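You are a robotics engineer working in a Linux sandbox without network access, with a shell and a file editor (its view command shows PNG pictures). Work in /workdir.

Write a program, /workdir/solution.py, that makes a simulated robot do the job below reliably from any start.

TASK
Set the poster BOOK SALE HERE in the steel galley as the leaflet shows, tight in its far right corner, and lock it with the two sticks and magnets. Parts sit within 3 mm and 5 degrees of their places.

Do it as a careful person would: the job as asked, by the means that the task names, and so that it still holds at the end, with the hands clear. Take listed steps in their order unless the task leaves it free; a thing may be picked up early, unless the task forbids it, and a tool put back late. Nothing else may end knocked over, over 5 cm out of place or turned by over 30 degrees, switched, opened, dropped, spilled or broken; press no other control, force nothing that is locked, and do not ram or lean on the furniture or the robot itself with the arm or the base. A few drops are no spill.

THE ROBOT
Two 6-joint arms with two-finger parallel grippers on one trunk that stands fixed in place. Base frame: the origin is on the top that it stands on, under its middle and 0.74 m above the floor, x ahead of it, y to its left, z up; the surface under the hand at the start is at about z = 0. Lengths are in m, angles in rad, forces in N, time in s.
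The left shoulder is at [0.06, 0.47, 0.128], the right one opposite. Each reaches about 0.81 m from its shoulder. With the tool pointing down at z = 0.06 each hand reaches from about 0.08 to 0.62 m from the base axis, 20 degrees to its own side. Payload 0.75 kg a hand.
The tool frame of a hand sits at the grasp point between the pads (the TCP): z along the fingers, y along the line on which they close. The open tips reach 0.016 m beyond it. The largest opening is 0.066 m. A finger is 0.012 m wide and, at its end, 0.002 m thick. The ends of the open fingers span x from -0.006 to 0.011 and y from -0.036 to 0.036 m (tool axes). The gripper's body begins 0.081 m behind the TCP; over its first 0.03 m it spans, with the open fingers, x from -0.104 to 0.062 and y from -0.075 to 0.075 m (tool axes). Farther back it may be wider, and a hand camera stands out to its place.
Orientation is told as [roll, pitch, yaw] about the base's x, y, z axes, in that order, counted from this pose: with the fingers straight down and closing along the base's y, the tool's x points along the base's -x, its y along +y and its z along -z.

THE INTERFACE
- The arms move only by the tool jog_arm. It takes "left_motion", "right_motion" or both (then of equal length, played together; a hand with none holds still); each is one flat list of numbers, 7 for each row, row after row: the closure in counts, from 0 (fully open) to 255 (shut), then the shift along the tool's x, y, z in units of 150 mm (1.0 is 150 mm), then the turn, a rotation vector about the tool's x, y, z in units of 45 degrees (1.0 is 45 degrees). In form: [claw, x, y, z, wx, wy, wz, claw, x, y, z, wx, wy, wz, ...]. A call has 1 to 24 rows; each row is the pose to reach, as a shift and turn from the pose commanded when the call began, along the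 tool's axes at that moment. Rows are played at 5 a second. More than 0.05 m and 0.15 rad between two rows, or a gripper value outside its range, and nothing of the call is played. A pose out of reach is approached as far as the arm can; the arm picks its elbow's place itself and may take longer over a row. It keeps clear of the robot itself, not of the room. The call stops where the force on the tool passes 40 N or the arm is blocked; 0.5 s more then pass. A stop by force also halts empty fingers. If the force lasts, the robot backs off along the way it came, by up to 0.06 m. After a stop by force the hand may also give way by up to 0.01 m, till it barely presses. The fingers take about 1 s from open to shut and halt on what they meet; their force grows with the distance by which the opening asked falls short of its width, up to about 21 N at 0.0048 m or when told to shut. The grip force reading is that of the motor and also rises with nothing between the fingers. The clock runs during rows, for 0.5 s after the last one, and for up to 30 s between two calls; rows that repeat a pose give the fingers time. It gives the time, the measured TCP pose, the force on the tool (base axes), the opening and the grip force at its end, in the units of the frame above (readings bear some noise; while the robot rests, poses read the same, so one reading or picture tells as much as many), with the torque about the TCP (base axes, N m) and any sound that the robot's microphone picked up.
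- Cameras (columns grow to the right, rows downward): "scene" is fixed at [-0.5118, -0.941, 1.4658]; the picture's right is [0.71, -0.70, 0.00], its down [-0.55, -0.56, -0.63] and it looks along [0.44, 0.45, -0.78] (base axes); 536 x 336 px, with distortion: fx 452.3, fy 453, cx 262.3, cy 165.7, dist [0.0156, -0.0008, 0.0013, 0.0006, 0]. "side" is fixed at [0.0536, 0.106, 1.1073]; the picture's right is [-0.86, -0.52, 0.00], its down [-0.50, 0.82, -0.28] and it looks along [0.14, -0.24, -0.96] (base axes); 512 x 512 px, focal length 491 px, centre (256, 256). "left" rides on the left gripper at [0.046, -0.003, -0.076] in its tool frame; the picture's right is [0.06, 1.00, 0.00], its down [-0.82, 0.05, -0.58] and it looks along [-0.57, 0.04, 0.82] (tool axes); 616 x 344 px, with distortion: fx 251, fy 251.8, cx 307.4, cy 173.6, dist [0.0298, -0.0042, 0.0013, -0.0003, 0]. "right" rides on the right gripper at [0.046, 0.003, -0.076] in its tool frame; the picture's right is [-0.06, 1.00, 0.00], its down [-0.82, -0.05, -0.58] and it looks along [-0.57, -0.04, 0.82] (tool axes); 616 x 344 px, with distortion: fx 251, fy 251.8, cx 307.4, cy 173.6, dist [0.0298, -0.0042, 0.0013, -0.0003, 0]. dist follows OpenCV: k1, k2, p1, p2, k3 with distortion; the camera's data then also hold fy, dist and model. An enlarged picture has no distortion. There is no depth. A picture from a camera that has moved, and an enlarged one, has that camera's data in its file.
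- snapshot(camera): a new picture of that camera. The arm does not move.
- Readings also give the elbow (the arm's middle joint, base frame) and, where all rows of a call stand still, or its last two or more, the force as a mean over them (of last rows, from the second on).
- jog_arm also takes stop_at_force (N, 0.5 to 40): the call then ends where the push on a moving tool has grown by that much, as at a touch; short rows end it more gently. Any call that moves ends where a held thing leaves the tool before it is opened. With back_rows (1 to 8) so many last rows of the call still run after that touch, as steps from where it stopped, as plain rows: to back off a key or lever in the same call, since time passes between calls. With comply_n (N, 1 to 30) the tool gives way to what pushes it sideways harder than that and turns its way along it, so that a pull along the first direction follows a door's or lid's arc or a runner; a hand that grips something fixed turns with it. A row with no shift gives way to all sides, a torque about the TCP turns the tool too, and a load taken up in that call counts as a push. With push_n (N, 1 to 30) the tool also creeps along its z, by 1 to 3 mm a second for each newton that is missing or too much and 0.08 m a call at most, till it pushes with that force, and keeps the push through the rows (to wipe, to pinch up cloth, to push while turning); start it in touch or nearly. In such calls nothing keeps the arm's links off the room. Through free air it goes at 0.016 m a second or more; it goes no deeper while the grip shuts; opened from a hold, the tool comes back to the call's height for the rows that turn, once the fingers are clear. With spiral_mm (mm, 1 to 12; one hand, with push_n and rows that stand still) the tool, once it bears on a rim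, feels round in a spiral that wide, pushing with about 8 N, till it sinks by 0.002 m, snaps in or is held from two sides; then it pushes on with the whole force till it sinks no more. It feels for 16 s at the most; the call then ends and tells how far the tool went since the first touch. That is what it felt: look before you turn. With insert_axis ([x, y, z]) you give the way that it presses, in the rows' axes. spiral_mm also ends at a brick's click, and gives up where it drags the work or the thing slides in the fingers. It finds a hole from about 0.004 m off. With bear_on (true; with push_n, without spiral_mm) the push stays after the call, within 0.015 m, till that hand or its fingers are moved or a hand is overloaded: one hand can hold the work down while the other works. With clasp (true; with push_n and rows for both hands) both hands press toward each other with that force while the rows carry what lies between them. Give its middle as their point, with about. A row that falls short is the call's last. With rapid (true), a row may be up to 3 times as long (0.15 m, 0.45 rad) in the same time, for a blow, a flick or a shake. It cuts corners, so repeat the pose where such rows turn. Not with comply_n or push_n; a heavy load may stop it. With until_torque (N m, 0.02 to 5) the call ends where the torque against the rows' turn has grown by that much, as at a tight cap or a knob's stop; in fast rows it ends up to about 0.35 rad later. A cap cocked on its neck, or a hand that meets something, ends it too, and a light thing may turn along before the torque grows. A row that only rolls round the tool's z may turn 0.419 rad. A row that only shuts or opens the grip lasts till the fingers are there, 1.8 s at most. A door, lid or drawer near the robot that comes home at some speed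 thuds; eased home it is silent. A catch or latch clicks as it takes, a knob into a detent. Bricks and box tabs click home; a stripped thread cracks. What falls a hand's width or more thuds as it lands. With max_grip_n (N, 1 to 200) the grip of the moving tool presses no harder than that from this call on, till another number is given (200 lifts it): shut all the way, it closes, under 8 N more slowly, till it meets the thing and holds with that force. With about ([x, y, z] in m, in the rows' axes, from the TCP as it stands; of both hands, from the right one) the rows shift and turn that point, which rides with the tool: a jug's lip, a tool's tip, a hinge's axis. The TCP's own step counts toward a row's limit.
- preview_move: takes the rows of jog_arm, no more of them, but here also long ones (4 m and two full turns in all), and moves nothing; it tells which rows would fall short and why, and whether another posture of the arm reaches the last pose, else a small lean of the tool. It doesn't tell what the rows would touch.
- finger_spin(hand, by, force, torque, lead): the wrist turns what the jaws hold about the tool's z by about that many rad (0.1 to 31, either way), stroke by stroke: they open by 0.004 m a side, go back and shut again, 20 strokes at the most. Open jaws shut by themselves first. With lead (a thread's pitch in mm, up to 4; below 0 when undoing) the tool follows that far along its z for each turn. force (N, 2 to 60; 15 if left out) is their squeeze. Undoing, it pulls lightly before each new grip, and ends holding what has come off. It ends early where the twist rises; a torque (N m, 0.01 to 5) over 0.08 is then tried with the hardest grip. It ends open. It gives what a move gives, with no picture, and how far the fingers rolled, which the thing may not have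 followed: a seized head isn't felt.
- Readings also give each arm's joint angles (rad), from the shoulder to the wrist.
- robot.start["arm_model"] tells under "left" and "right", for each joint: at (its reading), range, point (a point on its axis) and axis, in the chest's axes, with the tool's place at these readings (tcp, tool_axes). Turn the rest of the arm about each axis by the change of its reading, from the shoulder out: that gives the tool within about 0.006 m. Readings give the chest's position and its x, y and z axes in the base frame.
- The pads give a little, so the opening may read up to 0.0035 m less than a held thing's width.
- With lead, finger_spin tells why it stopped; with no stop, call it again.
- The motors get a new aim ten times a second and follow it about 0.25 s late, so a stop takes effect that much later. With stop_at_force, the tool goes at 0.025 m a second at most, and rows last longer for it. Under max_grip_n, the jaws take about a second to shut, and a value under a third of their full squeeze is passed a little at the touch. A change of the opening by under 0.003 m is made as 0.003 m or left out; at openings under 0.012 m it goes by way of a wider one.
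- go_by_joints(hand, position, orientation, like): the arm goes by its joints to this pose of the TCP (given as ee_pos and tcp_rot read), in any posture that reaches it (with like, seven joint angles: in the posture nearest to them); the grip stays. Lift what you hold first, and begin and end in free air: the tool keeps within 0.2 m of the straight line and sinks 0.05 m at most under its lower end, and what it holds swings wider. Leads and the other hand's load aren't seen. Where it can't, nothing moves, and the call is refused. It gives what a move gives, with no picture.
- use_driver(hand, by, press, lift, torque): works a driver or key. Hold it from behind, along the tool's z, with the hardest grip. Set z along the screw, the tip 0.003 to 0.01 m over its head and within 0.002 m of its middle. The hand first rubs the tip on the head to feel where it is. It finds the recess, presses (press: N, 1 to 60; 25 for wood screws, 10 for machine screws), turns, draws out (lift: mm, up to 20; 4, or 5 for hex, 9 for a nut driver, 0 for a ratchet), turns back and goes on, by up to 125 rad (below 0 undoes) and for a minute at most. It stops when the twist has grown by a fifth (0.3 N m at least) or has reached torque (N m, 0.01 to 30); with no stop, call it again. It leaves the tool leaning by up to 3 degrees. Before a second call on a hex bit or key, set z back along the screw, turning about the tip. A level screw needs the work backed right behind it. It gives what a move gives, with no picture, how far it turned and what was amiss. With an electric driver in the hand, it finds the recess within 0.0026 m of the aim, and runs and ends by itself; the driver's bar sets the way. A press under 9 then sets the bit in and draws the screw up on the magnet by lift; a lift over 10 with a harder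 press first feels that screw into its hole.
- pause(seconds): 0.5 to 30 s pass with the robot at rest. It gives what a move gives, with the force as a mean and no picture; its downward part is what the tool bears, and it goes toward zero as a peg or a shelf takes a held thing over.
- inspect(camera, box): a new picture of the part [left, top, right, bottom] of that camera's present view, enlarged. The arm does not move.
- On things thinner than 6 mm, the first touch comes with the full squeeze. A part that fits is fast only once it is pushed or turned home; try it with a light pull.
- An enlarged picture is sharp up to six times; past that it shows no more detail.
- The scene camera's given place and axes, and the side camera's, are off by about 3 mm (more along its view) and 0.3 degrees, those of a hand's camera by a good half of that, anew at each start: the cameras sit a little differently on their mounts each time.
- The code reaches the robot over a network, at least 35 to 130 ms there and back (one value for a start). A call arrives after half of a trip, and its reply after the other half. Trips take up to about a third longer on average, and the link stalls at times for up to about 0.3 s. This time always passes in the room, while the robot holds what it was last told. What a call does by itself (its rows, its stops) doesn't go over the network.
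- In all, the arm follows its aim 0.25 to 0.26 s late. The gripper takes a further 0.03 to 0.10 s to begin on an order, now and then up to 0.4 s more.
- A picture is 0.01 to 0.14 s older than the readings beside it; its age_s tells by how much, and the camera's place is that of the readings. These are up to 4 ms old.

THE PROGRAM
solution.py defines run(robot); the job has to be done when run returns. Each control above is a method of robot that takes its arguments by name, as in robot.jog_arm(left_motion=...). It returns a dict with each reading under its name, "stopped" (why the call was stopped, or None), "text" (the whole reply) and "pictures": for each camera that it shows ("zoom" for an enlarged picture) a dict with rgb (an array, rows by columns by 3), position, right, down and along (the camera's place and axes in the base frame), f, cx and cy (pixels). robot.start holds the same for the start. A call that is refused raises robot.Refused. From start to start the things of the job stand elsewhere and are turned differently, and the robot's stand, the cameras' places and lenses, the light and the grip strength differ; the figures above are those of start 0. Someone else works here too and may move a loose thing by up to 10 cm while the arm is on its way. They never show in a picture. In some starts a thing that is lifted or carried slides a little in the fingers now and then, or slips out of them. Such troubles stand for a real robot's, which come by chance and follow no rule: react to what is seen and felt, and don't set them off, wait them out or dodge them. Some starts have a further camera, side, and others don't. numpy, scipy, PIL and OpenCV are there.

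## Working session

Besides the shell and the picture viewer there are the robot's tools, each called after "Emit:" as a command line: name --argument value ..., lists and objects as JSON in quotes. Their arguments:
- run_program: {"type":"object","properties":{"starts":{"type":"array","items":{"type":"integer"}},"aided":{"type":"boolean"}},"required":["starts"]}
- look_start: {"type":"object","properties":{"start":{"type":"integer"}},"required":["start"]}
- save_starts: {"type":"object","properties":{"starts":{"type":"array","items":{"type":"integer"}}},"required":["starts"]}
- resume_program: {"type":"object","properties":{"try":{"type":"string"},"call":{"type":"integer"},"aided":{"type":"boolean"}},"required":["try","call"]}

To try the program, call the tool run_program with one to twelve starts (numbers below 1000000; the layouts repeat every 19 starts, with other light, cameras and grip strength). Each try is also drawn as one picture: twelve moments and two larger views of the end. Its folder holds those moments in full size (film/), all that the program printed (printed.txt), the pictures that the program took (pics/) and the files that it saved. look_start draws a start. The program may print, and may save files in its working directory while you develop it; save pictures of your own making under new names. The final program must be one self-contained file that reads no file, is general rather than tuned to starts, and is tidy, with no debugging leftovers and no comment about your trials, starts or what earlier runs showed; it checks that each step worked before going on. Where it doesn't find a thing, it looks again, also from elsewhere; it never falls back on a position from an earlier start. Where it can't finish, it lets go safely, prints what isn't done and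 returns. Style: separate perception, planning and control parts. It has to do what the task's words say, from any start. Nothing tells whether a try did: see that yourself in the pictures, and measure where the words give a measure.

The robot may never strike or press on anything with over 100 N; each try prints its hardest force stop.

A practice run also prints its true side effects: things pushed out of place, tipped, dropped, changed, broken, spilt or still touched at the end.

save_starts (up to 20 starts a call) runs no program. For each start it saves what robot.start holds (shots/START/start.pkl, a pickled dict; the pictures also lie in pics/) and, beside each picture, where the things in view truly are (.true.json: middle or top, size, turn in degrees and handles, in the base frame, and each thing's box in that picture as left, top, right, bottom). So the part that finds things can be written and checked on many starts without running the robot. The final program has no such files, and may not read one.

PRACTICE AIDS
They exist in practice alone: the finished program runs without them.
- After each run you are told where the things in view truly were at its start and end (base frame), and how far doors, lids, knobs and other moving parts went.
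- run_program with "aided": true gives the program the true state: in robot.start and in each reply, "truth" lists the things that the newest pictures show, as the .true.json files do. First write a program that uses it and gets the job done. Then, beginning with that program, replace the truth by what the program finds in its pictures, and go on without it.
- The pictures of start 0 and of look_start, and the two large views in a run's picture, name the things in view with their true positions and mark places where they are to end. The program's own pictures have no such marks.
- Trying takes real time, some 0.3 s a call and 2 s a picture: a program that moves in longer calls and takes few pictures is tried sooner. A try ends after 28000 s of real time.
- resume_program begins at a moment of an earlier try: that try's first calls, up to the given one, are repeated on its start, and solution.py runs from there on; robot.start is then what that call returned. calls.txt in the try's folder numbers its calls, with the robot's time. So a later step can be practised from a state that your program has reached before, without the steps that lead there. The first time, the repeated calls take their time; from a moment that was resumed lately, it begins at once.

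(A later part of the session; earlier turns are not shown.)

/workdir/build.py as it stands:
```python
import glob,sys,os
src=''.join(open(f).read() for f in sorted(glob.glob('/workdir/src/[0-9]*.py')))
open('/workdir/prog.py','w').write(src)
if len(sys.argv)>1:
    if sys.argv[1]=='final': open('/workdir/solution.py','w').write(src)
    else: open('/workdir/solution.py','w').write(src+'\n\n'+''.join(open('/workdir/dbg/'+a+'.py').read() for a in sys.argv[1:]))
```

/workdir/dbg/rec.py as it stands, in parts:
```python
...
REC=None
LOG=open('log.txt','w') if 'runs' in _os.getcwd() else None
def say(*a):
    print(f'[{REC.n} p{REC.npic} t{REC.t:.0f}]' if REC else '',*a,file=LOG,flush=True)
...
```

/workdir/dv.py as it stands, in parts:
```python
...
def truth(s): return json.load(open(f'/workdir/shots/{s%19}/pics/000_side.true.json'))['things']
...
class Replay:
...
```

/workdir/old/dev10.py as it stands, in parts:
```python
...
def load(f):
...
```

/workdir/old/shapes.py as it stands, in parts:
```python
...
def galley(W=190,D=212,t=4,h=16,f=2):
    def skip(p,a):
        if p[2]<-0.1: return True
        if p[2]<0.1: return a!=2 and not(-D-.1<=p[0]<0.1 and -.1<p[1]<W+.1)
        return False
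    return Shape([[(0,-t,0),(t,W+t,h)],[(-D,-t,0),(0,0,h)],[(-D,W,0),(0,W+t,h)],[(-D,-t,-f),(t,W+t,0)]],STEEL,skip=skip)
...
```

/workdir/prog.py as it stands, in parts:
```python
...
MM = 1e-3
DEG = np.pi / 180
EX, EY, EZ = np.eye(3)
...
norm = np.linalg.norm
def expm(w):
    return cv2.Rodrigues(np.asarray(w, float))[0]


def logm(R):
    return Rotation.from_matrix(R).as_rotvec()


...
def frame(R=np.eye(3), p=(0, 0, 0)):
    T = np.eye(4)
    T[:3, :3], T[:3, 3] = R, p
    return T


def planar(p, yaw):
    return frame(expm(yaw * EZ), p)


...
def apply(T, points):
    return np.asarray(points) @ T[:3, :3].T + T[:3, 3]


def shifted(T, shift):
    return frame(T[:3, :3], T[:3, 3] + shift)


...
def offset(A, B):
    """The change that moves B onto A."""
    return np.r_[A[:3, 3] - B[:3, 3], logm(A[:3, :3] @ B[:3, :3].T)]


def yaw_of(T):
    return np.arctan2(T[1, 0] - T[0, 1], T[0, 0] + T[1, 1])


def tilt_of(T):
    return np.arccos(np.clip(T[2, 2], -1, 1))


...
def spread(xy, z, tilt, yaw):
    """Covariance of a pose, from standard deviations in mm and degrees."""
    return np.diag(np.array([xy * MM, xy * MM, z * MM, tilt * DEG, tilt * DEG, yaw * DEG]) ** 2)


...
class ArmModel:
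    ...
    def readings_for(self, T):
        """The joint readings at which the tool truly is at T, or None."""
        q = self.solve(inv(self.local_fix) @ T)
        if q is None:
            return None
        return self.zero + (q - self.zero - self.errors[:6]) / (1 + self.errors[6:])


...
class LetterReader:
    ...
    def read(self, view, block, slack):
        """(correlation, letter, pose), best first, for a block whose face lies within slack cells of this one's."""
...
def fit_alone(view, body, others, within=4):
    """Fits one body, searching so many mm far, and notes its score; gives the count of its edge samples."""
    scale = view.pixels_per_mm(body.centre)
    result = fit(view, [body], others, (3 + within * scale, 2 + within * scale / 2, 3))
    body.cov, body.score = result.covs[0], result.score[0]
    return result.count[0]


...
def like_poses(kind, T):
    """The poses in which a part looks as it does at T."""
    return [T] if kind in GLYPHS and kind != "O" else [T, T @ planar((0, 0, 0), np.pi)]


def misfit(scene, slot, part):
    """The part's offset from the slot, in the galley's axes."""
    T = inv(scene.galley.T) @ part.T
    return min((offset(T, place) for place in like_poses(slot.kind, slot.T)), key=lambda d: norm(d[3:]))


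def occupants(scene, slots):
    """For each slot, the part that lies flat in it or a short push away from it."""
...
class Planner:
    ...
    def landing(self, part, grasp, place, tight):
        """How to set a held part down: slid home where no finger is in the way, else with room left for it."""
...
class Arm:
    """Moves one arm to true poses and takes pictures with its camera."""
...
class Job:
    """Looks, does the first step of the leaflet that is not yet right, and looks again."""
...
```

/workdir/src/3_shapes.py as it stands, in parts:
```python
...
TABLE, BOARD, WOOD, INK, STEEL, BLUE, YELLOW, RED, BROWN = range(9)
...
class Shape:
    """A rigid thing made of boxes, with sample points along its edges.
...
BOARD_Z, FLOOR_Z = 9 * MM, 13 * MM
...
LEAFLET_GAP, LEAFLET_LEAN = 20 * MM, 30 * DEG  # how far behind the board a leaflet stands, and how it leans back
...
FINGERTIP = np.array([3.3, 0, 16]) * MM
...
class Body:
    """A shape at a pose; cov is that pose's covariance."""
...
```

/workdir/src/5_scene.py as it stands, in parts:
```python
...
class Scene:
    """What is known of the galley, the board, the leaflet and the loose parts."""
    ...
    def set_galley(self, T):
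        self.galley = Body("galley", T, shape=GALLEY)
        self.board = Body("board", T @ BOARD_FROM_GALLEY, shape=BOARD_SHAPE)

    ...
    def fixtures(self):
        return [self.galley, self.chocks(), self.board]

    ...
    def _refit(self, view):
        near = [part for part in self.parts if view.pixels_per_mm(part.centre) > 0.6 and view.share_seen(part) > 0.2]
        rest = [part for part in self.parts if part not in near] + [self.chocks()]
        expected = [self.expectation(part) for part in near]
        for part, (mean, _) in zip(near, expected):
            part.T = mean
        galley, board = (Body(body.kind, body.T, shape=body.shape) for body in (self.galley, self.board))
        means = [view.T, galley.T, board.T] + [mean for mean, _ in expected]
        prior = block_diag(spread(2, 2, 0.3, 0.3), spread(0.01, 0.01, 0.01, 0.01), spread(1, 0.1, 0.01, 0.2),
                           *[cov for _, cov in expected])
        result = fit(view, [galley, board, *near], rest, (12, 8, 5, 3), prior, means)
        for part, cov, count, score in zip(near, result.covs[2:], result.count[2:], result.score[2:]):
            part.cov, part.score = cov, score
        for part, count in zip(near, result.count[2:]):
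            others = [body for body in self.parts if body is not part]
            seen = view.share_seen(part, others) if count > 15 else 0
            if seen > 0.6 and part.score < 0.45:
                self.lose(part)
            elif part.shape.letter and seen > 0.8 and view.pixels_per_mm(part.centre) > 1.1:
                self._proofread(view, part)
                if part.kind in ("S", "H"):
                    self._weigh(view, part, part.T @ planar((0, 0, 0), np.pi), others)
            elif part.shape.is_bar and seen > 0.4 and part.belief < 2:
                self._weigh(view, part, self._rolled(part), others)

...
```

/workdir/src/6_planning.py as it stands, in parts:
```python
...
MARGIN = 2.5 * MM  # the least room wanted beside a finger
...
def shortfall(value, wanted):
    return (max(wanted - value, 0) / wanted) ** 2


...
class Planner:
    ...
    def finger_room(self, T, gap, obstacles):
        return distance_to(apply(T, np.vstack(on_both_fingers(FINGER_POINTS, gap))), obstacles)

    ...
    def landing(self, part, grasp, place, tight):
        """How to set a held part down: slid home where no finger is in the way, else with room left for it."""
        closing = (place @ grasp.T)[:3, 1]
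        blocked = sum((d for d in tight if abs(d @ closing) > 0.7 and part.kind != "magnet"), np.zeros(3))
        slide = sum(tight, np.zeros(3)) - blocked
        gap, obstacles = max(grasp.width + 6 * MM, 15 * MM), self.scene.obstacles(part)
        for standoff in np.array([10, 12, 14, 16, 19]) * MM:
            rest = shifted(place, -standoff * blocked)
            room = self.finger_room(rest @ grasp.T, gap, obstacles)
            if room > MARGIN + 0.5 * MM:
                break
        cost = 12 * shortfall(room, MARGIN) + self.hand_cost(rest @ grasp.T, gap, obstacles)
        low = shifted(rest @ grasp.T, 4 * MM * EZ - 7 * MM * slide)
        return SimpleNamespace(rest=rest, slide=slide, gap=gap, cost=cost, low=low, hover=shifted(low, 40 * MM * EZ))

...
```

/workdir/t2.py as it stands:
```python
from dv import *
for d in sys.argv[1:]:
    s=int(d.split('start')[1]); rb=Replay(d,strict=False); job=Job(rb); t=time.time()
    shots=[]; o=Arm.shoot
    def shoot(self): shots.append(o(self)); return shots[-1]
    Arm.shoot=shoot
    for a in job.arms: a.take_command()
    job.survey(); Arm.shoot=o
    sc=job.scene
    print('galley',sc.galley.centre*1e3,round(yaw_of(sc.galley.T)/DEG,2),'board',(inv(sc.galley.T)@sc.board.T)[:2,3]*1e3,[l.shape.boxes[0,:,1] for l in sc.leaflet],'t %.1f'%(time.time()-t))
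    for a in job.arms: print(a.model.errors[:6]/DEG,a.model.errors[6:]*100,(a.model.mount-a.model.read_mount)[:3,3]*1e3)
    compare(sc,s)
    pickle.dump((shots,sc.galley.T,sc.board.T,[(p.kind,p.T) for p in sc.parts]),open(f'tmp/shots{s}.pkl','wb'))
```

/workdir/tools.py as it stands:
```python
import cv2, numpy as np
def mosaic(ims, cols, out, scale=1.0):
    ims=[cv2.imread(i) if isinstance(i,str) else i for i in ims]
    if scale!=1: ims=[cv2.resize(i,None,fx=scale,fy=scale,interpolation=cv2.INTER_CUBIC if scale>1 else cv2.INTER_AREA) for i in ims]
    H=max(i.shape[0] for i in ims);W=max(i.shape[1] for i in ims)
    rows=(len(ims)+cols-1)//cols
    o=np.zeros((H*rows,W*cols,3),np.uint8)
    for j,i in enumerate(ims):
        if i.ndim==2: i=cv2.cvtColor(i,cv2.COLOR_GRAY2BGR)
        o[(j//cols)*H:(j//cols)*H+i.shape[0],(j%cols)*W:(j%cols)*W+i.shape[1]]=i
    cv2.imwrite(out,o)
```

```bash
cd /workdir
python - <<'EOF'
p='/workdir/src/5_scene.py'; s=open(p).read()
s=s.replace('''            if seen > 0.6 and part.score < 0.45:
''','''            if seen > 0.6 and part.score < 0.72:
                loose = Body(part.kind, part.T, spread(6, 8, 10, 8))
                fit_alone(view, loose, others + self.fixtures(), 5)
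                if loose.score > max(part.score + 0.08, 0.6):
                    part.T, part.cov, part.score = loose.T, loose.cov, loose.score
            if seen > 0.6 and part.score < 0.45:
''')
open(p,'w').write(s)
EOF
cat > dbg/full.py <<'EOF'
LOOKS=open('looks.pkl','wb') if LOG else None
def desc(p): return '%s(%s y%.0f t%.0f s%.2f b%.1f)'%(p.kind,' '.join('%.0f'%v for v in p.centre*1e3),yaw_of(p.T)/DEG,tilt_of(p.T)/DEG,p.score,p.belief)
def pack(p): return (p.kind,p.T,p.cov,p.belief,p.score)
_look=Job.look
def look(s,arm):
    sc=s.scene; before=list(sc.parts); t=_time.process_time()
    state=dict(pic=REC.npic,hand=arm.hand,parts=[pack(p) for p in sc.parts],galley=sc.galley.T,board=sc.board.T,leaflet=[(l.T,l.shape.boxes[0]) for l in sc.leaflet],load=s.load and pack(s.load),errors=arm.model.errors,mount=arm.model.mount,read_mount=arm.model.read_mount,gap=arm.gap)
    if LOOKS: _pk.dump(state,LOOKS); LOOKS.flush()
    L=s.load and s.load.T
    _look(s,arm)
    F=arm.model.local_fix; tip=apply(arm.pose,FINGERTIP)
    say('  look',arm.hand[0],'fix',(apply(F,tip)-tip)*1e3,'%.1f'%(norm(logm(F[:3,:3]))/DEG),'cpu %.1f'%(_time.process_time()-t),
        ('load %s %s s%.2f'%(offset(s.load.T,L)[:3]*1e3,offset(s.load.T,L)[3:]/DEG,s.load.score)) if s.load else '',
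        *['GONE '+desc(p) for p in before if p not in sc.parts],*['NEW '+desc(p) for p in sc.parts if p not in before],
        '|',*['%s %.1f %.1f %.1f s%.2f;'%(k.kind[:4],*misfit(sc,k,p)[:2]*1e3,misfit(sc,k,p)[5]/DEG,p.score) for k,p in list(occupants(sc,s.slots).items())[-4:]])
Job.look=look
_np=Job.next_plan
def next_plan(s):
    t=_time.process_time(); slot,p=_np(s); t='cpu %.1f'%(_time.process_time()-t)
    if p is None: say('plan',slot and slot.name,None)
    elif isinstance(p,Push): say('plan',slot.name,'PUSH',p.arm.hand,'cost %.1f'%p.cost,p.direction,'gap %.0f lean %.0f'%(p.gap*1e3,np.arccos(-p.start[2,2])/DEG),[k.kind for k in p.parts],t)
    else: say('plan',slot.name,'FETCH' if p.tight else 'RELAY',p.arm.hand,'cost %.1f'%p.cost,desc(p.part),'w %.0f gap %.0f lean %.0f'%(p.grasp.width*1e3,p.gap*1e3,np.arcsin(-p.grasp.T[2,0])/DEG),t)
    return slot,p
Job.next_plan=next_plan
_survey=Job.survey
def survey(s):
    _survey(s); say('galley',s.scene.galley.centre*1e3,*[desc(p) for p in s.scene.parts])
Job.survey=survey
_rec=Job.recover
def recover(s):
    say('RECOVER',repr(getattr(s,'why',None))); _rec(s)
Job.recover=recover
_step=Job.step
def step(s):
    try: return _step(s)
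    except Interrupted as e: s.why=str(e)[:200]; raise
Job.step=step
_grip=Arm.grip
def grip(s,gap):
    _grip(s,gap); say('   grip %.0f -> %.1f'%(gap*1e3,s.gap*1e3))
Arm.grip=grip
EOF
python build.py rec full; python -c "import solution"
cat > t3.py <<'EOF'
# dry planning on true layouts
from dv import *
def true_scene(s):
    sc=Scene(); T=truth(s); 
    ys=[t['centre'][1] for t in T]
    cy=CY[s%19]; sc.set_galley(planar((0.439,cy,FLOOR_Z),0))
    slope=sc.board.T@frame(expm(LEAFLET_LEAN*EY),(0.15+LEAFLET_GAP,0,-BOARD_Z)); sc.leaflet=[Body('leaflet',slope,shape=Shape(TABLE,[((0,-420,0),(250,30,310))]))]
    return sc
for s in map(int,sys.argv[1:]):
    shots,GT,BT,parts=pickle.load(open(f'tmp/shots{s}.pkl','rb'))
    rb=Replay(f'runs/008_start{s}'); job=Job(rb); sc=job.scene; sc.set_galley(GT); sc.board.T=BT; sc.parts=[Body(k,T,spread(1,1,1,1)) for k,T in parts]
    slope=sc.board.T@frame(expm(LEAFLET_LEAN*EY),(0.15+LEAFLET_GAP,0,-BOARD_Z)); sc.leaflet=[Body('leaflet',slope,shape=Shape(TABLE,[((0,-420,0),(250,30,310))]))]
    for it in range(60):
        t=time.time(); slot,p=job.next_plan(); t=time.time()-t
        if slot is None: break
        if p is None: print(slot.name,'NONE'); sc_part=job.loose(slot.kind)[0]; sc_part.T=sc.galley.T@slot.T; continue
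        p.arm.q=p.arm.model.readings_for(p.hover)
        if isinstance(p,Push):
            print('      push',p.arm.hand,'%.1f'%p.cost,p.direction.round(),'gap %.0f lean %.0f'%(p.gap*1e3,np.arccos(-p.start[2,2])/DEG),'%.1fs'%t)
            for k,q in p.parts.items(): q.T=min(like_poses(k.kind,sc.galley.T@k.T),key=lambda T:norm(offset(T,q.T)))
        else:
            L=job.planner.landing(p.part,p.grasp,p.place,p.tight)
            print(slot.kind,'fetch' if p.tight else 'RELAY',p.arm.hand,'%.1f'%p.cost,(p.part.centre*1e3).round(),'w %.0f gap %.0f lean %.0f standoff %.0f lc %.1f'%(p.grasp.width*1e3,p.gap*1e3,np.arcsin(-p.grasp.T[2,0])/DEG,norm(L.rest[:3,3]-p.place[:3,3])*1e3,L.cost),'%.1fs'%t,end='' if p.tight and slot.kind!='magnet' else '\n')
            p.part.T=L.rest
EOF
python t3.py 0 2
```

```text
B fetch right 0.8 [ 206. -517.   18.] w 42 gap 66 lean -0 standoff 10 lc 0.0 0.1s      push right 1.8 [ 1. -0.  0.] gap 0 lean 26 0.0s
O fetch right 0.8 [ 481. -434.   20.] w 42 gap 66 lean -0 standoff 10 lc 0.0 0.1s      push right 0.8 [ 1. -0.  0.] gap 16 lean 26 0.0s
O fetch left 3.9 [159. 275.  11.] w 42 gap 66 lean 42 standoff 16 lc 0.0 0.1s      push right 0.2 [ 1. -0.  0.] gap 16 lean 26 0.0s
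K fetch right 2.7 [249. 132.  21.] w 42 gap 64 lean 28 standoff 19 lc 0.0 0.1s      push right 0.8 [ 1. -0.  0.] gap 16 lean 26 0.0s
strip fetch left 4.8 [487.  -1.  17.] w 8 gap 31 lean 35 standoff 19 lc 0.6 0.1s      push right 0.4 [ 1. -0.  0.] gap 60 lean 26 0.0s
S fetch right 0.8 [ 163. -233.   12.] w 42 gap 65 lean -0 standoff 10 lc 0.0 0.1s      push right 1.8 [ 1. -0.  0.] gap 0 lean 26 0.0s
A RELAY left 4.9 [392. 340.  19.] w 42 gap 66 lean -0 standoff 0 lc 0.0 0.7s
A fetch right 1.1 [280.  60.  20.] w 42 gap 66 lean 14 standoff 19 lc 0.0 0.1s      push right 0.8 [ 1. -0.  0.] gap 16 lean 26 0.0s
L fetch left 2.6 [311. 160.  20.] w 42 gap 58 lean 35 standoff 14 lc 0.0 0.1s      push right 0.2 [ 1. -0.  0.] gap 16 lean 26 0.0s
E fetch right 0.8 [170.  29.  12.] w 42 gap 63 lean -0 standoff 10 lc 0.0 0.2s      push right 0.8 [ 1. -0.  0.] gap 16 lean 26 0.0s
strip fetch left 3.2 [445. 174.  15.] w 8 gap 32 lean 28 standoff 19 lc 0.0 0.1s      push right 0.4 [ 1. -0.  0.] gap 60 lean 26 0.0s
H RELAY left 4.9 [493. 226.  18.] w 42 gap 66 lean -0 standoff 0 lc 0.0 0.8s
H fetch right 1.1 [280.  60.  20.] w 42 gap 66 lean 14 standoff 12 lc 0.0 0.1s      push right 1.8 [ 1. -0.  0.] gap 0 lean 26 0.0s
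E fetch right 0.8 [ 222. -434.   19.] w 42 gap 66 lean -0 standoff 10 lc 0.0 0.1s      push right 0.8 [ 1. -0.  0.] gap 16 lean 26 0.0s
R fetch right 0.8 [ 230. -232.   20.] w 42 gap 63 lean -0 standoff 10 lc 0.0 0.1s      push right 0.8 [ 1. -0.  0.] gap 16 lean 26 0.0s
E fetch right 0.8 [ 374. -517.   16.] w 42 gap 66 lean -0 standoff 10 lc 0.0 0.1s      push right 0.8 [ 1. -0.  0.] gap 16 lean 26 0.0s
foot stick fetch right 0.8 [ 487. -260.   17.] w 20 gap 44 lean -0 standoff 16 lc 0.0 0.1s      push right 0.8 [ 1. -0.  0.] gap 60 lean 26 0.0s
side stick fetch right 0.8 [ 399. -297.   17.] w 20 gap 44 lean -0 standoff 16 lc 0.0 0.1s      push left 0.8 [-0. -1.  0.] gap 60 lean 26 0.0s
magnet fetch right 0.8 [ 372. -438.   21.] w 8 gap 32 lean -0 standoff 0 lc 0.0 0.0s
magnet fetch left 2.6 [367. 274.  22.] w 8 gap 32 lean 28 standoff 0 lc 0.5 0.1s
B fetch right 1.4 [ 216. -276.   20.] w 42 gap 66 lean 21 standoff 12 lc 0.0 0.1s      push right 1.8 [1. 0. 0.] gap 0 lean 26 0.0s
O fetch left 1.4 [209. 416.  18.] w 42 gap 63 lean -14 standoff 12 lc 0.0 0.2s      push right 0.4 [1. 0. 0.] gap 16 lean 26 0.0s
O fetch right 3.5 [ 360. -211.   21.] w 42 gap 53 lean 28 standoff 19 lc 0.0 0.2s      push left 0.8 [1. 0. 0.] gap 16 lean 26 0.0s
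K fetch left 0.8 [ 97. 213.  27.] w 42 gap 66 lean 7 standoff 12 lc 0.0 0.1s      push left 0.8 [1. 0. 0.] gap 16 lean 26 0.0s
strip fetch left 1.0 [377. 354.  17.] w 8 gap 32 lean 14 standoff 16 lc 0.0 0.1s      push left 0.8 [1. 0. 0.] gap 60 lean 26 0.0s
S fetch right 1.0 [ 275. -147.   21.] w 42 gap 66 lean 14 standoff 12 lc 0.0 0.1s      push left 1.5 [1. 0. 0.] gap 0 lean 26 0.0s
A fetch left 1.0 [505. 237.  20.] w 42 gap 66 lean 7 standoff 12 lc 0.0 0.1s      push left 0.8 [1. 0. 0.] gap 16 lean 26 0.0s
L fetch left 5.8 [512. 174.  20.] w 42 gap 66 lean -14 standoff 12 lc 0.0 0.1s      push left 0.8 [1. 0. 0.] gap 16 lean 26 0.0s
E fetch left 0.8 [250. 203.  21.] w 42 gap 63 lean -0 standoff 10 lc 0.0 0.2s      push left 0.8 [1. 0. 0.] gap 16 lean 26 0.0s
strip fetch left 0.8 [434. 435.  17.] w 8 gap 23 lean 7 standoff 16 lc 0.0 0.1s      push left 0.8 [1. 0. 0.] gap 60 lean 26 0.0s
H fetch left 1.0 [317. 480.  24.] w 42 gap 66 lean 14 standoff 12 lc 0.0 0.1s      push right 1.8 [1. 0. 0.] gap 0 lean 26 0.1s
E fetch left 0.8 [160.  75.  12.] w 42 gap 66 lean 7 standoff 12 lc 0.0 0.1s      push right 0.2 [1. 0. 0.] gap 16 lean 26 0.0s
R fetch right 1.2 [ 195. -101.   18.] w 42 gap 66 lean 14 standoff 19 lc 0.0 0.1s      push left 0.8 [1. 0. 0.] gap 16 lean 26 0.0s
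E fetch right 2.3 [ 466. -346.   22.] w 42 gap 66 lean 28 standoff 19 lc 0.0 0.1s      push left 0.2 [1. 0. 0.] gap 16 lean 26 0.0s
foot stick fetch right 0.9 [ 461. -129.   17.] w 20 gap 44 lean 7 standoff 16 lc 0.0 0.1s      push left 0.4 [1. 0. 0.] gap 60 lean 26 0.0s
side stick fetch left 7.2 [ 406. -142.   17.] w 20 gap 44 lean 35 standoff 19 lc 0.0 0.1s      push left 0.8 [ 0. -1.  0.] gap 60 lean 26 0.0s
magnet fetch left 0.8 [448. 402.  22.] w 8 gap 32 lean -0 standoff 0 lc 0.0 0.0s
magnet RELAY right 5.2 [ 377. -340.   22.] w 8 gap 32 lean -0 standoff 0 lc 0.0 0.3s
magnet fetch left 1.4 [250. -90.  22.] w 8 gap 32 lean 21 standoff 0 lc 0.1 0.0s
```

```bash
cd /workdir
python - <<'EOF'
p='/workdir/src/6_planning.py'; s=open(p).read()
old=s[s.index("        for standoff in np.array([10"):s.index("        cost = 12 * shortfall(room, MARGIN)")]
new='''        rest, room = None, -np.inf
        for standoff in np.array([10, 12, 14, 16, 19]) * MM:
            trial = shifted(place, -standoff * blocked)
            more = self.finger_room(trial @ grasp.T, gap, obstacles)
            if room < MARGIN + 0.5 * MM and more > room + 0.4 * MM:
                rest, room = trial, more
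'''
s=s.replace(old,new); open(p,'w').write(s)
EOF
python build.py rec full; python -c "import solution"
```

```text
(no output)
```

Emit:
run_program --starts '[0,3,4]'

```text
start 0: the program ran to its end; ended at 1241 s after 700 calls; force stops 0; side effects: none; picture: runs/009_start0/film.png
truly, at the start (base frame, m): letter b block middle [0.214, -0.514, 0.018], turned -48.0 degrees; letter o block middle [0.165, 0.277, 0.012], turned -160.0 degrees; letter o block middle [0.486, -0.431, 0.021], turned 97.0 degrees; letter k block middle [0.255, 0.134, 0.021], turned -93.0 degrees; thin spacing strip middle [0.492, 0.001, 0.017], turned -72.0 degrees; letter s block middle [0.17, -0.23, 0.012], turned 46.0 degrees; letter a block middle [0.397, 0.342, 0.019], turned -168.0 degrees; letter l block middle [0.316, 0.163, 0.021], turned -116.0 degrees; letter e block middle [0.176, 0.031, 0.012], turned -133.0 degrees; thin spacing strip middle [0.449, 0.177, 0.017], turned -172.0 degrees; letter h block middle [0.496, 0.228, 0.021], turned 149.0 degrees; letter e block middle [0.229, -0.432, 0.021], turned -124.0 degrees; letter r block middle [0.236, -0.23, 0.021], turned 49.0 degrees; letter e block middle [0.379, -0.514, 0.018], turned 84.0 degrees; long side stick middle [0.405, -0.295, 0.017], turned -90.0 degrees; short foot stick middle [0.492, -0.257, 0.017], turned -89.0 degrees
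truly, at the end (base frame, m): letter b block middle [0.419, -0.166, 0.025], turned -90.0 degrees; letter o block middle [0.419, -0.106, 0.025], turned 90.0 degrees; letter o block middle [0.417, -0.136, 0.025], turned 90.0 degrees; letter k block middle [0.419, -0.076, 0.025], turned -90.0 degrees; thin spacing strip middle [0.391, -0.121, 0.021], turned -90.0 degrees; letter s block middle [0.366, -0.166, 0.025], turned -90.0 degrees; letter a block middle [0.357, -0.136, 0.025], turned -90.0 degrees; letter l block middle [0.316, 0.163, 0.021], turned -116.0 degrees; letter e block middle [0.176, 0.031, 0.012], turned -133.0 degrees; thin spacing strip middle [0.449, 0.177, 0.017], turned -172.0 degrees; letter h block middle [0.496, 0.228, 0.021], turned 149.0 degrees; letter e block middle [0.229, -0.432, 0.021], turned -124.0 degrees; letter r block middle [0.236, -0.23, 0.021], turned 49.0 degrees; letter e block middle [0.379, -0.514, 0.018], turned 84.0 degrees; long side stick middle [0.405, -0.295, 0.017], turned -90.0 degrees; short foot stick middle [0.492, -0.257, 0.017], turned -89.0 degrees
Setback: something is in the hand's way
Setback: something is in the hand's way
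Setback: the grasp missed
Setback: the grasp missed
Setback: the grasp missed
Setback: the grasp missed
Setback: the grasp missed
Setback: the grasp missed
Setback: the grasp missed
Setback: the grasp missed
Setback: the grasp missed
Setback: the grasp missed
Setback: the grasp missed
Setback: the grasp missed
Setback: the grasp missed
Setback: the grasp missed
Setback: the grasp missed
Setback: the grasp missed
Stopped: no way was found to set letter 3 (O) of BOOK. Not done: letter 3 (O) of BOOK, the strip after BOOK, letter 2 (A) of SALE, letter 3 (L) of SALE, letter 4 (E) of SALE, the strip after SALE, letter 1 (H) of HERE, letter 2 (E) of HERE, letter 3 (R) of HERE, letter 4 (E) of HERE, the foot stick, the side stick, the foot magnet, the side magnet
wall 2040 cpu 187 calls 700 pics 213

start 3: the program ran to its end; ended at 819 s after 356 calls; force stops 0; side effects: none; picture: runs/009_start3/film.png
truly, at the start (base frame, m): letter b block middle [0.218, -0.307, 0.021], turned 18.0 degrees; letter o block middle [0.217, 0.395, 0.017], turned 93.0 degrees; letter o block middle [0.312, -0.283, 0.021], turned 89.0 degrees; letter k block middle [0.146, -0.087, 0.012], turned 52.0 degrees; thin spacing strip middle [0.481, 0.02, 0.017], turned 79.0 degrees; letter s block middle [0.255, -0.254, 0.021], turned -90.0 degrees; letter a block middle [0.322, 0.347, 0.021], turned -167.0 degrees; letter l block middle [0.386, 0.342, 0.021], turned -170.0 degrees; letter e block middle [0.282, 0.113, 0.021], turned -21.0 degrees; thin spacing strip middle [0.505, 0.344, 0.017], turned -51.0 degrees; letter h block middle [0.5, 0.124, 0.021], turned 88.0 degrees; letter e block middle [0.127, -0.191, 0.012], turned 172.0 degrees; letter r block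 middle [0.218, -0.193, 0.021], turned 19.0 degrees; letter e block middle [0.346, -0.35, 0.021], turned -79.0 degrees; long side stick middle [0.385, -0.219, 0.017], turned -93.0 degrees; short foot stick middle [0.468, -0.334, 0.017], turned -101.0 degrees
truly, at the end (base frame, m): letter b block middle [0.418, -0.116, 0.025], turned -90.0 degrees; letter o block middle [0.217, 0.395, 0.017], turned 93.0 degrees; letter o block middle [0.418, -0.086, 0.025], turned 90.0 degrees; letter k block middle [0.146, -0.087, 0.012], turned 52.0 degrees; thin spacing strip middle [0.481, 0.02, 0.017], turned 79.0 degrees; letter s block middle [0.255, -0.254, 0.021], turned -90.0 degrees; letter a block middle [0.322, 0.347, 0.021], turned -167.0 degrees; letter l block middle [0.386, 0.342, 0.021], turned -170.0 degrees; letter e block middle [0.282, 0.113, 0.021], turned -21.0 degrees; thin spacing strip middle [0.505, 0.344, 0.017], turned -51.0 degrees; letter h block middle [0.5, 0.124, 0.021], turned 88.0 degrees; letter e block middle [0.127, -0.191, 0.012], turned 172.0 degrees; letter r block middle [0.218, -0.193, 0.021], turned 19.0 degrees; letter e block middle [0.346, -0.35, 0.021], turned -79.0 degrees; long side stick middle [0.385, -0.219, 0.017], turned -93.0 degrees; short foot stick middle [0.468, -0.334, 0.017], turned -101.0 degrees
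Setback: something is in the hand's way
Setback: something is in the hand's way
Setback: something is in the hand's way
Stopped: no way was found to set letter 3 (O) of BOOK. Not done: letter 3 (O) of BOOK, letter 4 (K) of BOOK, the strip after BOOK, letter 1 (S) of SALE, letter 2 (A) of SALE, letter 3 (L) of SALE, letter 4 (E) of SALE, the strip after SALE, letter 1 (H) of HERE, letter 2 (E) of HERE, letter 3 (R) of HERE, letter 4 (E) of HERE, the foot stick, the side stick, the foot magnet, the side magnet
wall 1165 cpu 54 calls 356 pics 120

start 4: the program ran to its end; ended at 1210 s after 688 calls; force stops 0; side effects: none; picture: runs/009_start4/film.png
truly, at the start (base frame, m): letter b block middle [0.26, -0.4, 0.021], turned 9.0 degrees; letter o block middle [0.171, 0.363, 0.012], turned -54.0 degrees; letter o block middle [0.333, -0.254, 0.021], turned -88.0 degrees; letter k block middle [0.248, 0.313, 0.021], turned 173.0 degrees; thin spacing strip middle [0.516, 0.235, 0.016], turned 131.0 degrees; letter s block middle [0.255, -0.254, 0.021], turned -90.0 degrees; letter a block middle [0.506, 0.104, 0.021], turned 120.0 degrees; letter l block middle [0.324, 0.302, 0.021], turned -153.0 degrees; letter e block middle [0.176, 0.006, 0.012], turned -16.0 degrees; thin spacing strip middle [0.468, 0.336, 0.017], turned -173.0 degrees; letter h block middle [0.317, 0.198, 0.021], turned 77.0 degrees; letter e block middle [0.165, -0.285, 0.012], turned -174.0 degrees; letter r block middle [0.213, -0.2, 0.021], turned -3.0 degrees; letter e block middle [0.308, -0.339, 0.021], turned -2.0 degrees; long side stick middle [0.405, -0.245, 0.017], turned -90.0 degrees; short foot stick middle [0.492, -0.276, 0.017], turned 89.0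 degrees
truly, at the end (base frame, m): letter b block middle [0.42, -0.115, 0.025], turned -90.0 degrees; letter o block middle [0.42, -0.055, 0.025], turned 90.0 degrees; letter o block middle [0.42, -0.085, 0.025], turned 90.0 degrees; letter k block middle [0.42, -0.025, 0.025], turned -90.0 degrees; thin spacing strip middle [0.387, -0.069, 0.021], turned 90.0 degrees; letter s block middle [0.362, -0.116, 0.025], turned -90.0 degrees; letter a block middle [0.506, 0.104, 0.021], turned 120.0 degrees; letter l block middle [0.324, 0.302, 0.021], turned -153.0 degrees; letter e block middle [0.176, 0.006, 0.012], turned -16.0 degrees; thin spacing strip middle [0.395, -0.069, 0.021], turned 90.0 degrees; letter h block middle [0.317, 0.198, 0.021], turned 77.0 degrees; letter e block middle [0.165, -0.285, 0.012], turned -174.0 degrees; letter r block middle [0.213, -0.2, 0.021], turned -3.0 degrees; letter e block middle [0.308, -0.339, 0.021], turned -2.0 degrees; long side stick middle [0.405, -0.245, 0.017], turned -90.0 degrees; short foot stick middle [0.492, -0.276, 0.017], turned 89.0 degrees
Setback: something is in the hand's way
Setback: something is in the hand's way
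Setback: something is in the hand's way
Setback: something is in the hand's way
Setback: something is in the hand's way
Setback: something is in the hand's way
Stopped: no way was found to set the strip after BOOK. Not done: letter 1 (S) of SALE, letter 2 (A) of SALE, letter 3 (L) of SALE, letter 4 (E) of SALE, the strip after SALE, letter 1 (H) of HERE, letter 2 (E) of HERE, letter 3 (R) of HERE, letter 4 (E) of HERE, the foot stick, the side stick, the foot magnet, the side magnet
wall 2286 cpu 148 calls 688 pics 146
```

```bash
cd /workdir; sed -n 32,125p runs/009_start3/log.txt | cut -c1-260
```

```text
[60 p28 t76] plan letter 1 (B) of BOOK FETCH right cost 0.8 B(215 -304 20 y18 t1 s0.85 b0.0) w 42 gap 64 lean -0 cpu 0.1
[61 p28 t98]    follow l [-79.5 477.7  81.7] to [259.9 469.9 188.1] miss [1.4 1.  1.7] rot 0.1  gap 66.0
[62 p28 t101]    follow r [ -38.9  162.8 -120.4] to [ 215.2 -304.3   67.2] miss [ 0.7 -1.   0.5] rot 0.3  gap 66.0
[63 p29 t101]   look r fix [ 1.1  0.1 -0.3] 0.2 cpu 0.2  |
[63 p29 t101] plan letter 1 (B) of BOOK FETCH right cost 0.1 B(215 -306 21 y19 t1 s0.95 b0.0) w 42 gap 65 lean -0 cpu 0.1
[64 p29 t103]    follow r [ -2.7  -0.7 -22.5] to [ 215.  -305.8   44.8] miss [-1.4  0.2 -0.6] rot 0.2  gap 66.0
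[65 p29 t105]    follow r [  1.4  -0.1 -23.4] to [ 215.  -305.6   20.8] miss [-0.1  1.2  0.2] rot 0.1  gap 66.0
[66 p29 t106]    grip 0 -> 41.0
[67 p29 t108]    follow r [-0.4 -1.8 47.7] to [ 215.  -305.9   68.8] miss [-1.8 -0.1 -1.1] rot 0.1  gap 41.0
[68 p29 t113]    follow r [190.  194.3   0.2] to [ 405.1 -107.6   68.2] miss [-1.  -0.9  0.8] rot 0.1  gap 41.0
[69 p30 t113]   look r fix [1.9 0.1 0.4] 0.4 cpu 0.3 load [ 0.1 -0.1  0.5] [ 0.1  0.2 -0.3] s0.66 |
[70 p30 t115]    follow r [  0.7  -1.2 -21.1] to [ 405.2 -107.7   48.7] miss [-0.4 -1.2 -0.1] rot 0.1  gap 41.0
[71 p30 t116]    follow r [  0.4   1.2 -19.9] to [ 405.2 -107.7   28.7] miss [-0.3 -0.9 -0.8] rot 0.2  gap 41.0
[72 p30 t118]    follow r [ 0.3 -8.2 -5.2] to [ 405.3 -116.7   22.7] miss [-0.6  1.6  2.7] rot 0.4 F gap 41.0
[73 p30 t120]    grip 48 -> 47.9
[74 p30 t122]    follow r [ 0.  0. 48.] to [ 404.8 -115.    73.1] miss [ 0.2 -0.7  1.7] rot 0.3  gap 47.9
[75 p30 t123]    grip 66 -> 66.0
[76 p31 t123]   look r fix [ 2.6 -0.1 -0.4] 0.2 cpu 0.2  | B -11.9 1.0 -0.4 s0.90;
[76 p31 t123] plan letter 1 (B) of BOOK PUSH right cost 1.8 [1. 0. 0.] gap 0 lean 26 ['B'] cpu 0.0
[77 p31 t127]    follow r [-34.7   4.4  -7.1] to [ 370.6 -112.8   67.7] miss [1.4 0.2 1. ] rot 0.2  gap 66.0
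[78 p32 t127]   look r fix [ 1.   2.2 -0.1] 0.1 cpu 0.1  | B -11.4 1.1 -0.9 s0.68;
[78 p32 t127] plan letter 1 (B) of BOOK PUSH right cost 1.0 [1. 0. 0.] gap 0 lean 26 ['B'] cpu 0.0
[79 p32 t129]    follow r [ -1.8  -2.1 -24.9] to [ 371.  -112.7   43.7] miss [-0.1  0.4  0.2] rot 0.4  gap 0.0
[80 p32 t131]    follow r [  0.1  -0.5 -24.2] to [ 371.  -112.7   19.7] miss [-0.4  0.2  0.8] rot 0.3  gap 0.0
[81 p32 t133]    follow r [21.1 -0.1 -0.8] to [ 391.7 -112.6   19.7] miss [-2.2  2.3 -0.5] rot 0.3 F gap 0.0
[82 p32 t135]    follow r [-6. -0. 48.] to [ 383.4 -110.4   67.2] miss [ 0.  -1.   0.9] rot 0.1  gap 0.0
[83 p32 t137]    grip 66 -> 66.0
[84 p33 t137]   look r fix [1.  2.2 0.1] 0.1 cpu 0.1  | B -1.3 0.9 0.2 s0.74;
[84 p33 t137] plan letter 1 (B) of BOOK PUSH right cost 1.0 [1. 0. 0.] gap 0 lean 26 ['B'] cpu 0.0
[85 p33 t139]    follow r [ -2.2  -1.9 -24.9] to [ 381.3 -112.9   43.7] miss [0.6 1.2 1.3] rot 0.4  gap 0.0
[86 p33 t140]    follow r [ -0.5  -1.1 -25.3] to [ 381.3 -112.9   19.7] miss [ 0.3 -0.6  0.1] rot 0.2  gap 0.0
[87 p33 t142]    follow r [10.   0.7 -0.1] to [ 391.7 -112.9   19.7] miss [-2.7  1.6 -1. ] rot 0.3 F gap 0.0
[88 p33 t144]    follow r [-6. -0. 48.] to [ 382.9 -111.3   66.7] miss [ 0.7 -0.4  1. ] rot 0.2  gap 0.0
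[89 p33 t146]    grip 66 -> 66.0
[90 p34 t146]   look r fix [1.  2.5 0. ] 0.1 cpu 0.1  | B 0.8 1.1 -0.2 s0.66;
[90 p34 t146] plan letter 2 (O) of BOOK FETCH right cost 0.8 O(309 -281 21 y-91 t0 s0.79 b0.0) w 42 gap 54 lean 7 cpu 0.2
[91 p34 t150]    follow r [ -68.6 -165.2    1. ] to [ 309.4 -281.4   68. ] miss [-0.  -0.4 -0.3] rot 0.3  gap 66.0
[92 p35 t150]   look r fix [-0.8 -0.2 -0.6] 0.2 cpu 0.2  | B 0.5 2.1 -0.0 s0.71;
[92 p35 t150] plan letter 1 (B) of BOOK PUSH left cost 3.1 [ 0. -1.  0.] gap 0 lean 42 ['B'] cpu 0.0
[93 p35 t155]    follow r [ -48.5 -191.   119.9] to [ 259.9 -470.1  188.1] miss [-0.1  0.2 -0.7] rot 0.3  gap 66.0
[94 p35 t160]    follow l [ 151.  -548.4 -122.9] to [415.6 -85.8  68.8] miss [-1.  -0.6  1.9] rot 0.5  gap 66.0
[95 p36 t160]   look l fix [-0.2 -1.   0.1] 0.2 cpu 0.3  | B 0.1 0.8 -0.0 s0.65;
[95 p36 t160] plan letter 2 (O) of BOOK FETCH right cost 0.8 O(309 -282 21 y-91 t0 s0.68 b0.0) w 42 gap 55 lean 7 cpu 0.2
[96 p36 t165]    follow l [-150.8  546.7  119. ] to [259.9 469.9 188.1] miss [-0.1 -0.4 -0.2] rot 0.3  gap 66.0
[97 p36 t169]    follow r [  45.9  189.5 -119. ] to [ 309.1 -281.7   68.1] miss [ 0.4 -0.6 -1.3] rot 0.3  gap 66.0
[98 p37 t169]   look r fix [-0.9  0.2 -0.7] 0.2 cpu 0.2  | B 0.3 2.3 -0.0 s0.69;
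[98 p37 t169] plan letter 1 (B) of BOOK PUSH left cost 3.1 [ 0. -1.  0.] gap 0 lean 42 ['B'] cpu 0.0
[99 p37 t173]    follow r [ -48.3 -190.1  120.9] to [ 259.9 -470.1  188.1] miss [-1.   0.9  0.5] rot 0.3  gap 66.0
[100 p37 t178]    follow l [ 152.3 -547.  -120.9] to [415.4 -85.7  68.8] miss [-1.1  0.7  2.3] rot 0.2  gap 66.0
[101 p38 t178]   look l fix [-0.1 -1.   0.2] 0.2 cpu 0.3  | B 0.1 0.9 0.0 s0.64;
[101 p38 t178] plan letter 2 (O) of BOOK FETCH right cost 0.8 O(309 -282 21 y-91 t0 s0.67 b0.0) w 42 gap 55 lean 7 cpu 0.2
[102 p38 t184]    follow l [-150.3  545.3  118.6] to [259.9 469.9 188.1] miss [ 0.5 -0.1  1.5] rot 0.3  gap 66.0
[103 p38 t188]    follow r [  46.9  188.9 -120.2] to [ 309.2 -281.6   68.1] miss [-0.7  0.4 -1.4] rot 0.2  gap 66.0
[104 p39 t188]   look r fix [-0.7  0.1 -0.7] 0.2 cpu 0.2  | B 0.3 2.1 -0.1 s0.70;
[104 p39 t188] plan letter 1 (B) of BOOK PUSH left cost 3.1 [ 0. -1.  0.] gap 0 lean 42 ['B'] cpu 0.0
[105 p39 t192]    follow r [ -47.  -191.6  120.8] to [ 259.9 -470.1  188.1] miss [-1.1  0.1 -1.4] rot 0.3  gap 66.0
[106 p39 t197]    follow l [ 151.8 -547.3 -122.7] to [415.4 -85.8  68.8] miss [ 0.1 -1.  -0.2] rot 0.1  gap 66.0
[107 p40 t197]   look l fix [-0.2 -0.8  0. ] 0.3 cpu 0.3  | B 0.1 1.0 0.0 s0.65;
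[107 p40 t197] plan letter 2 (O) of BOOK FETCH right cost 0.8 O(309 -281 21 y-91 t0 s0.63 b0.0) w 42 gap 54 lean 7 cpu 0.2
[108 p40 t202]    follow l [-151.6  547.3  121.3] to [259.9 469.9 188.1] miss [ 1.   0.2 -0. ] rot 0.1  gap 66.0
[109 p40 t206]    follow r [  46.7  190.1 -118.3] to [ 309.  -281.2   68.1] miss [ 0.9 -0.1 -0.8] rot 0.2  gap 66.0
[110 p41 t206]   look r fix [-1.   0.3 -0.6] 0.2 cpu 0.2  | B 0.3 2.3 -0.1 s0.68;
[110 p41 t206] plan letter 1 (B) of BOOK PUSH left cost 3.1 [ 0. -1.  0.] gap 0 lean 42 ['B'] cpu 0.0
[111 p41 t210]    follow r [ -48.8 -191.3  120.4] to [ 259.9 -470.1  188.1] miss [-0.2  0.1  0.1] rot 0.2  gap 66.0
[112 p41 t215]    follow l [ 151.1 -547.5 -121.1] to [415.4 -85.7  68.8] miss [-0.8 -0.1  2.1] rot 0.1  gap 66.0
[113 p42 t215]   look l fix [-0.1 -1.2  0.1] 0.3 cpu 0.3  | B 0.1 1.0 0.1 s0.65;
[113 p42 t215] plan letter 2 (O) of BOOK FETCH right cost 0.8 O(309 -281 21 y-91 t0 s0.65 b0.0) w 42 gap 55 lean 7 cpu 0.2
[114 p42 t221]    follow l [-150.5  545.6  118.9] to [259.9 469.9 188.1] miss [ 0.9 -0.3  0.9] rot 0.2  gap 66.0
[115 p42 t224]    follow r [  46.1  190.  -119.9] to [ 309.  -281.3   68.1] miss [1.7 0.6 2.4] rot 0.4  gap 66.0
[116 p43 t224]   look r fix [-0.8  0.1 -0.7] 0.2 cpu 0.2  | B 0.3 2.3 0.1 s0.71;
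[116 p43 t224] plan letter 1 (B) of BOOK PUSH left cost 3.1 [ 0. -1.  0.] gap 0 lean 42 ['B'] cpu 0.0
[117 p43 t229]    follow r [ -49.5 -191.8  117.3] to [ 259.9 -470.1  188.1] miss [ 0.5  0.4 -0.3] rot 0.1  gap 66.0
[118 p43 t233]    follow l [ 151.3 -546.9 -122.1] to [415.4 -85.6  68.8] miss [-1.8  0.1  2.3] rot 0.1  gap 66.0
[119 p44 t233]   look l fix [-0.3 -1.   0. ] 0.2 cpu 0.3  | B 0.1 0.9 -0.0 s0.60;
[119 p44 t233] plan letter 2 (O) of BOOK FETCH right cost 0.8 O(309 -281 21 y-91 t0 s0.67 b0.0) w 42 gap 55 lean 7 cpu 0.2
[120 p44 t239]    follow l [-149.9  545.7  118.7] to [259.9 469.9 188.1] miss [0.2 0.5 0.7] rot 0.3  gap 66.0
[121 p44 t243]    follow r [  45.3  189.5 -119.4] to [ 309.1 -281.5   68.1] miss [ 1.2 -0.6  1.1] rot 0.2  gap 66.0
[122 p45 t243]   look r fix [-0.9  0.3 -0.7] 0.2 cpu 0.2  | B 0.3 2.3 0.0 s0.74;
[122 p45 t243] plan letter 1 (B) of BOOK PUSH left cost 3.1 [ 0. -1.  0.] gap 0 lean 42 ['B'] cpu 0.0
[123 p45 t247]    follow r [ -49.  -190.5  118.4] to [ 259.9 -470.1  188.1] miss [-0.3  0.6 -0.9] rot 0.3  gap 66.0
[124 p45 t252]    follow l [ 152.  -547.8 -121.8] to [415.4 -85.7  68.8] miss [ 0.7 -0.4 -0.8] rot 0.2  gap 66.0
[125 p46 t252]   look l fix [-0.1 -0.9 -0.1] 0.2 cpu 0.3  | B 0.1 0.9 0.0 s0.64;
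[125 p46 t252] plan letter 2 (O) of BOOK FETCH right cost 0.8 O(309 -281 21 y-91 t0 s0.63 b0.0) w 42 gap 55 lean 7 cpu 0.2
[126 p46 t257]    follow l [-152.1  546.4  121.7] to [259.9 469.9 188.1] miss [-0.9  0.1  0.5] rot 0.3  gap 66.0
[127 p46 t261]    follow r [  46.2  189.4 -118.7] to [ 309.1 -281.5   68.1] miss [-0.2  0.1 -1. ] rot 0.3  gap 66.0
[128 p47 t261]   look r fix [-0.9  0.3 -0.6] 0.2 cpu 0.2  | B 0.3 2.1 -0.1 s0.70;
[128 p47 t261] plan letter 1 (B) of BOOK PUSH left cost 3.1 [ 0. -1.  0.] gap 0 lean 42 ['B'] cpu 0.0
[129 p47 t265]    follow r [ -48.  -191.1  120.5] to [ 259.9 -470.1  188.1] miss [-1.1 -0.7 -1.2] rot 0.3  gap 66.0
[130 p47 t270]    follow l [ 153.2 -547.6 -121.7] to [415.4 -85.8  68.8] miss [-2.3  0.6 -1.1] rot 0.1  gap 66.0
[131 p48 t270]   look l fix [ 0.1 -0.9 -0. ] 0.3 cpu 0.2  | B 0.1 0.9 0.1 s0.64;
[131 p48 t270] plan letter 2 (O) of BOOK FETCH right cost 0.8 O(309 -282 21 y-91 t0 s0.59 b0.0) w 42 gap 55 lean 7 cpu 0.2
[132 p48 t276]    follow l [-148.8  545.7  122.1] to [259.9 469.9 188.1] miss [ 1.4  0.3 -1.2] rot 0.2  gap 66.0
[133 p48 t280]    follow r [  46.9  190.5 -118.4] to [ 309.  -281.6   68.1] miss [-0.2  0.   0.5] rot 0.2  gap 66.0
[134 p49 t280]   look r fix [-0.9  0.3 -0.8] 0.2 cpu 0.2  | B 0.3 2.3 0.1 s0.73;
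```

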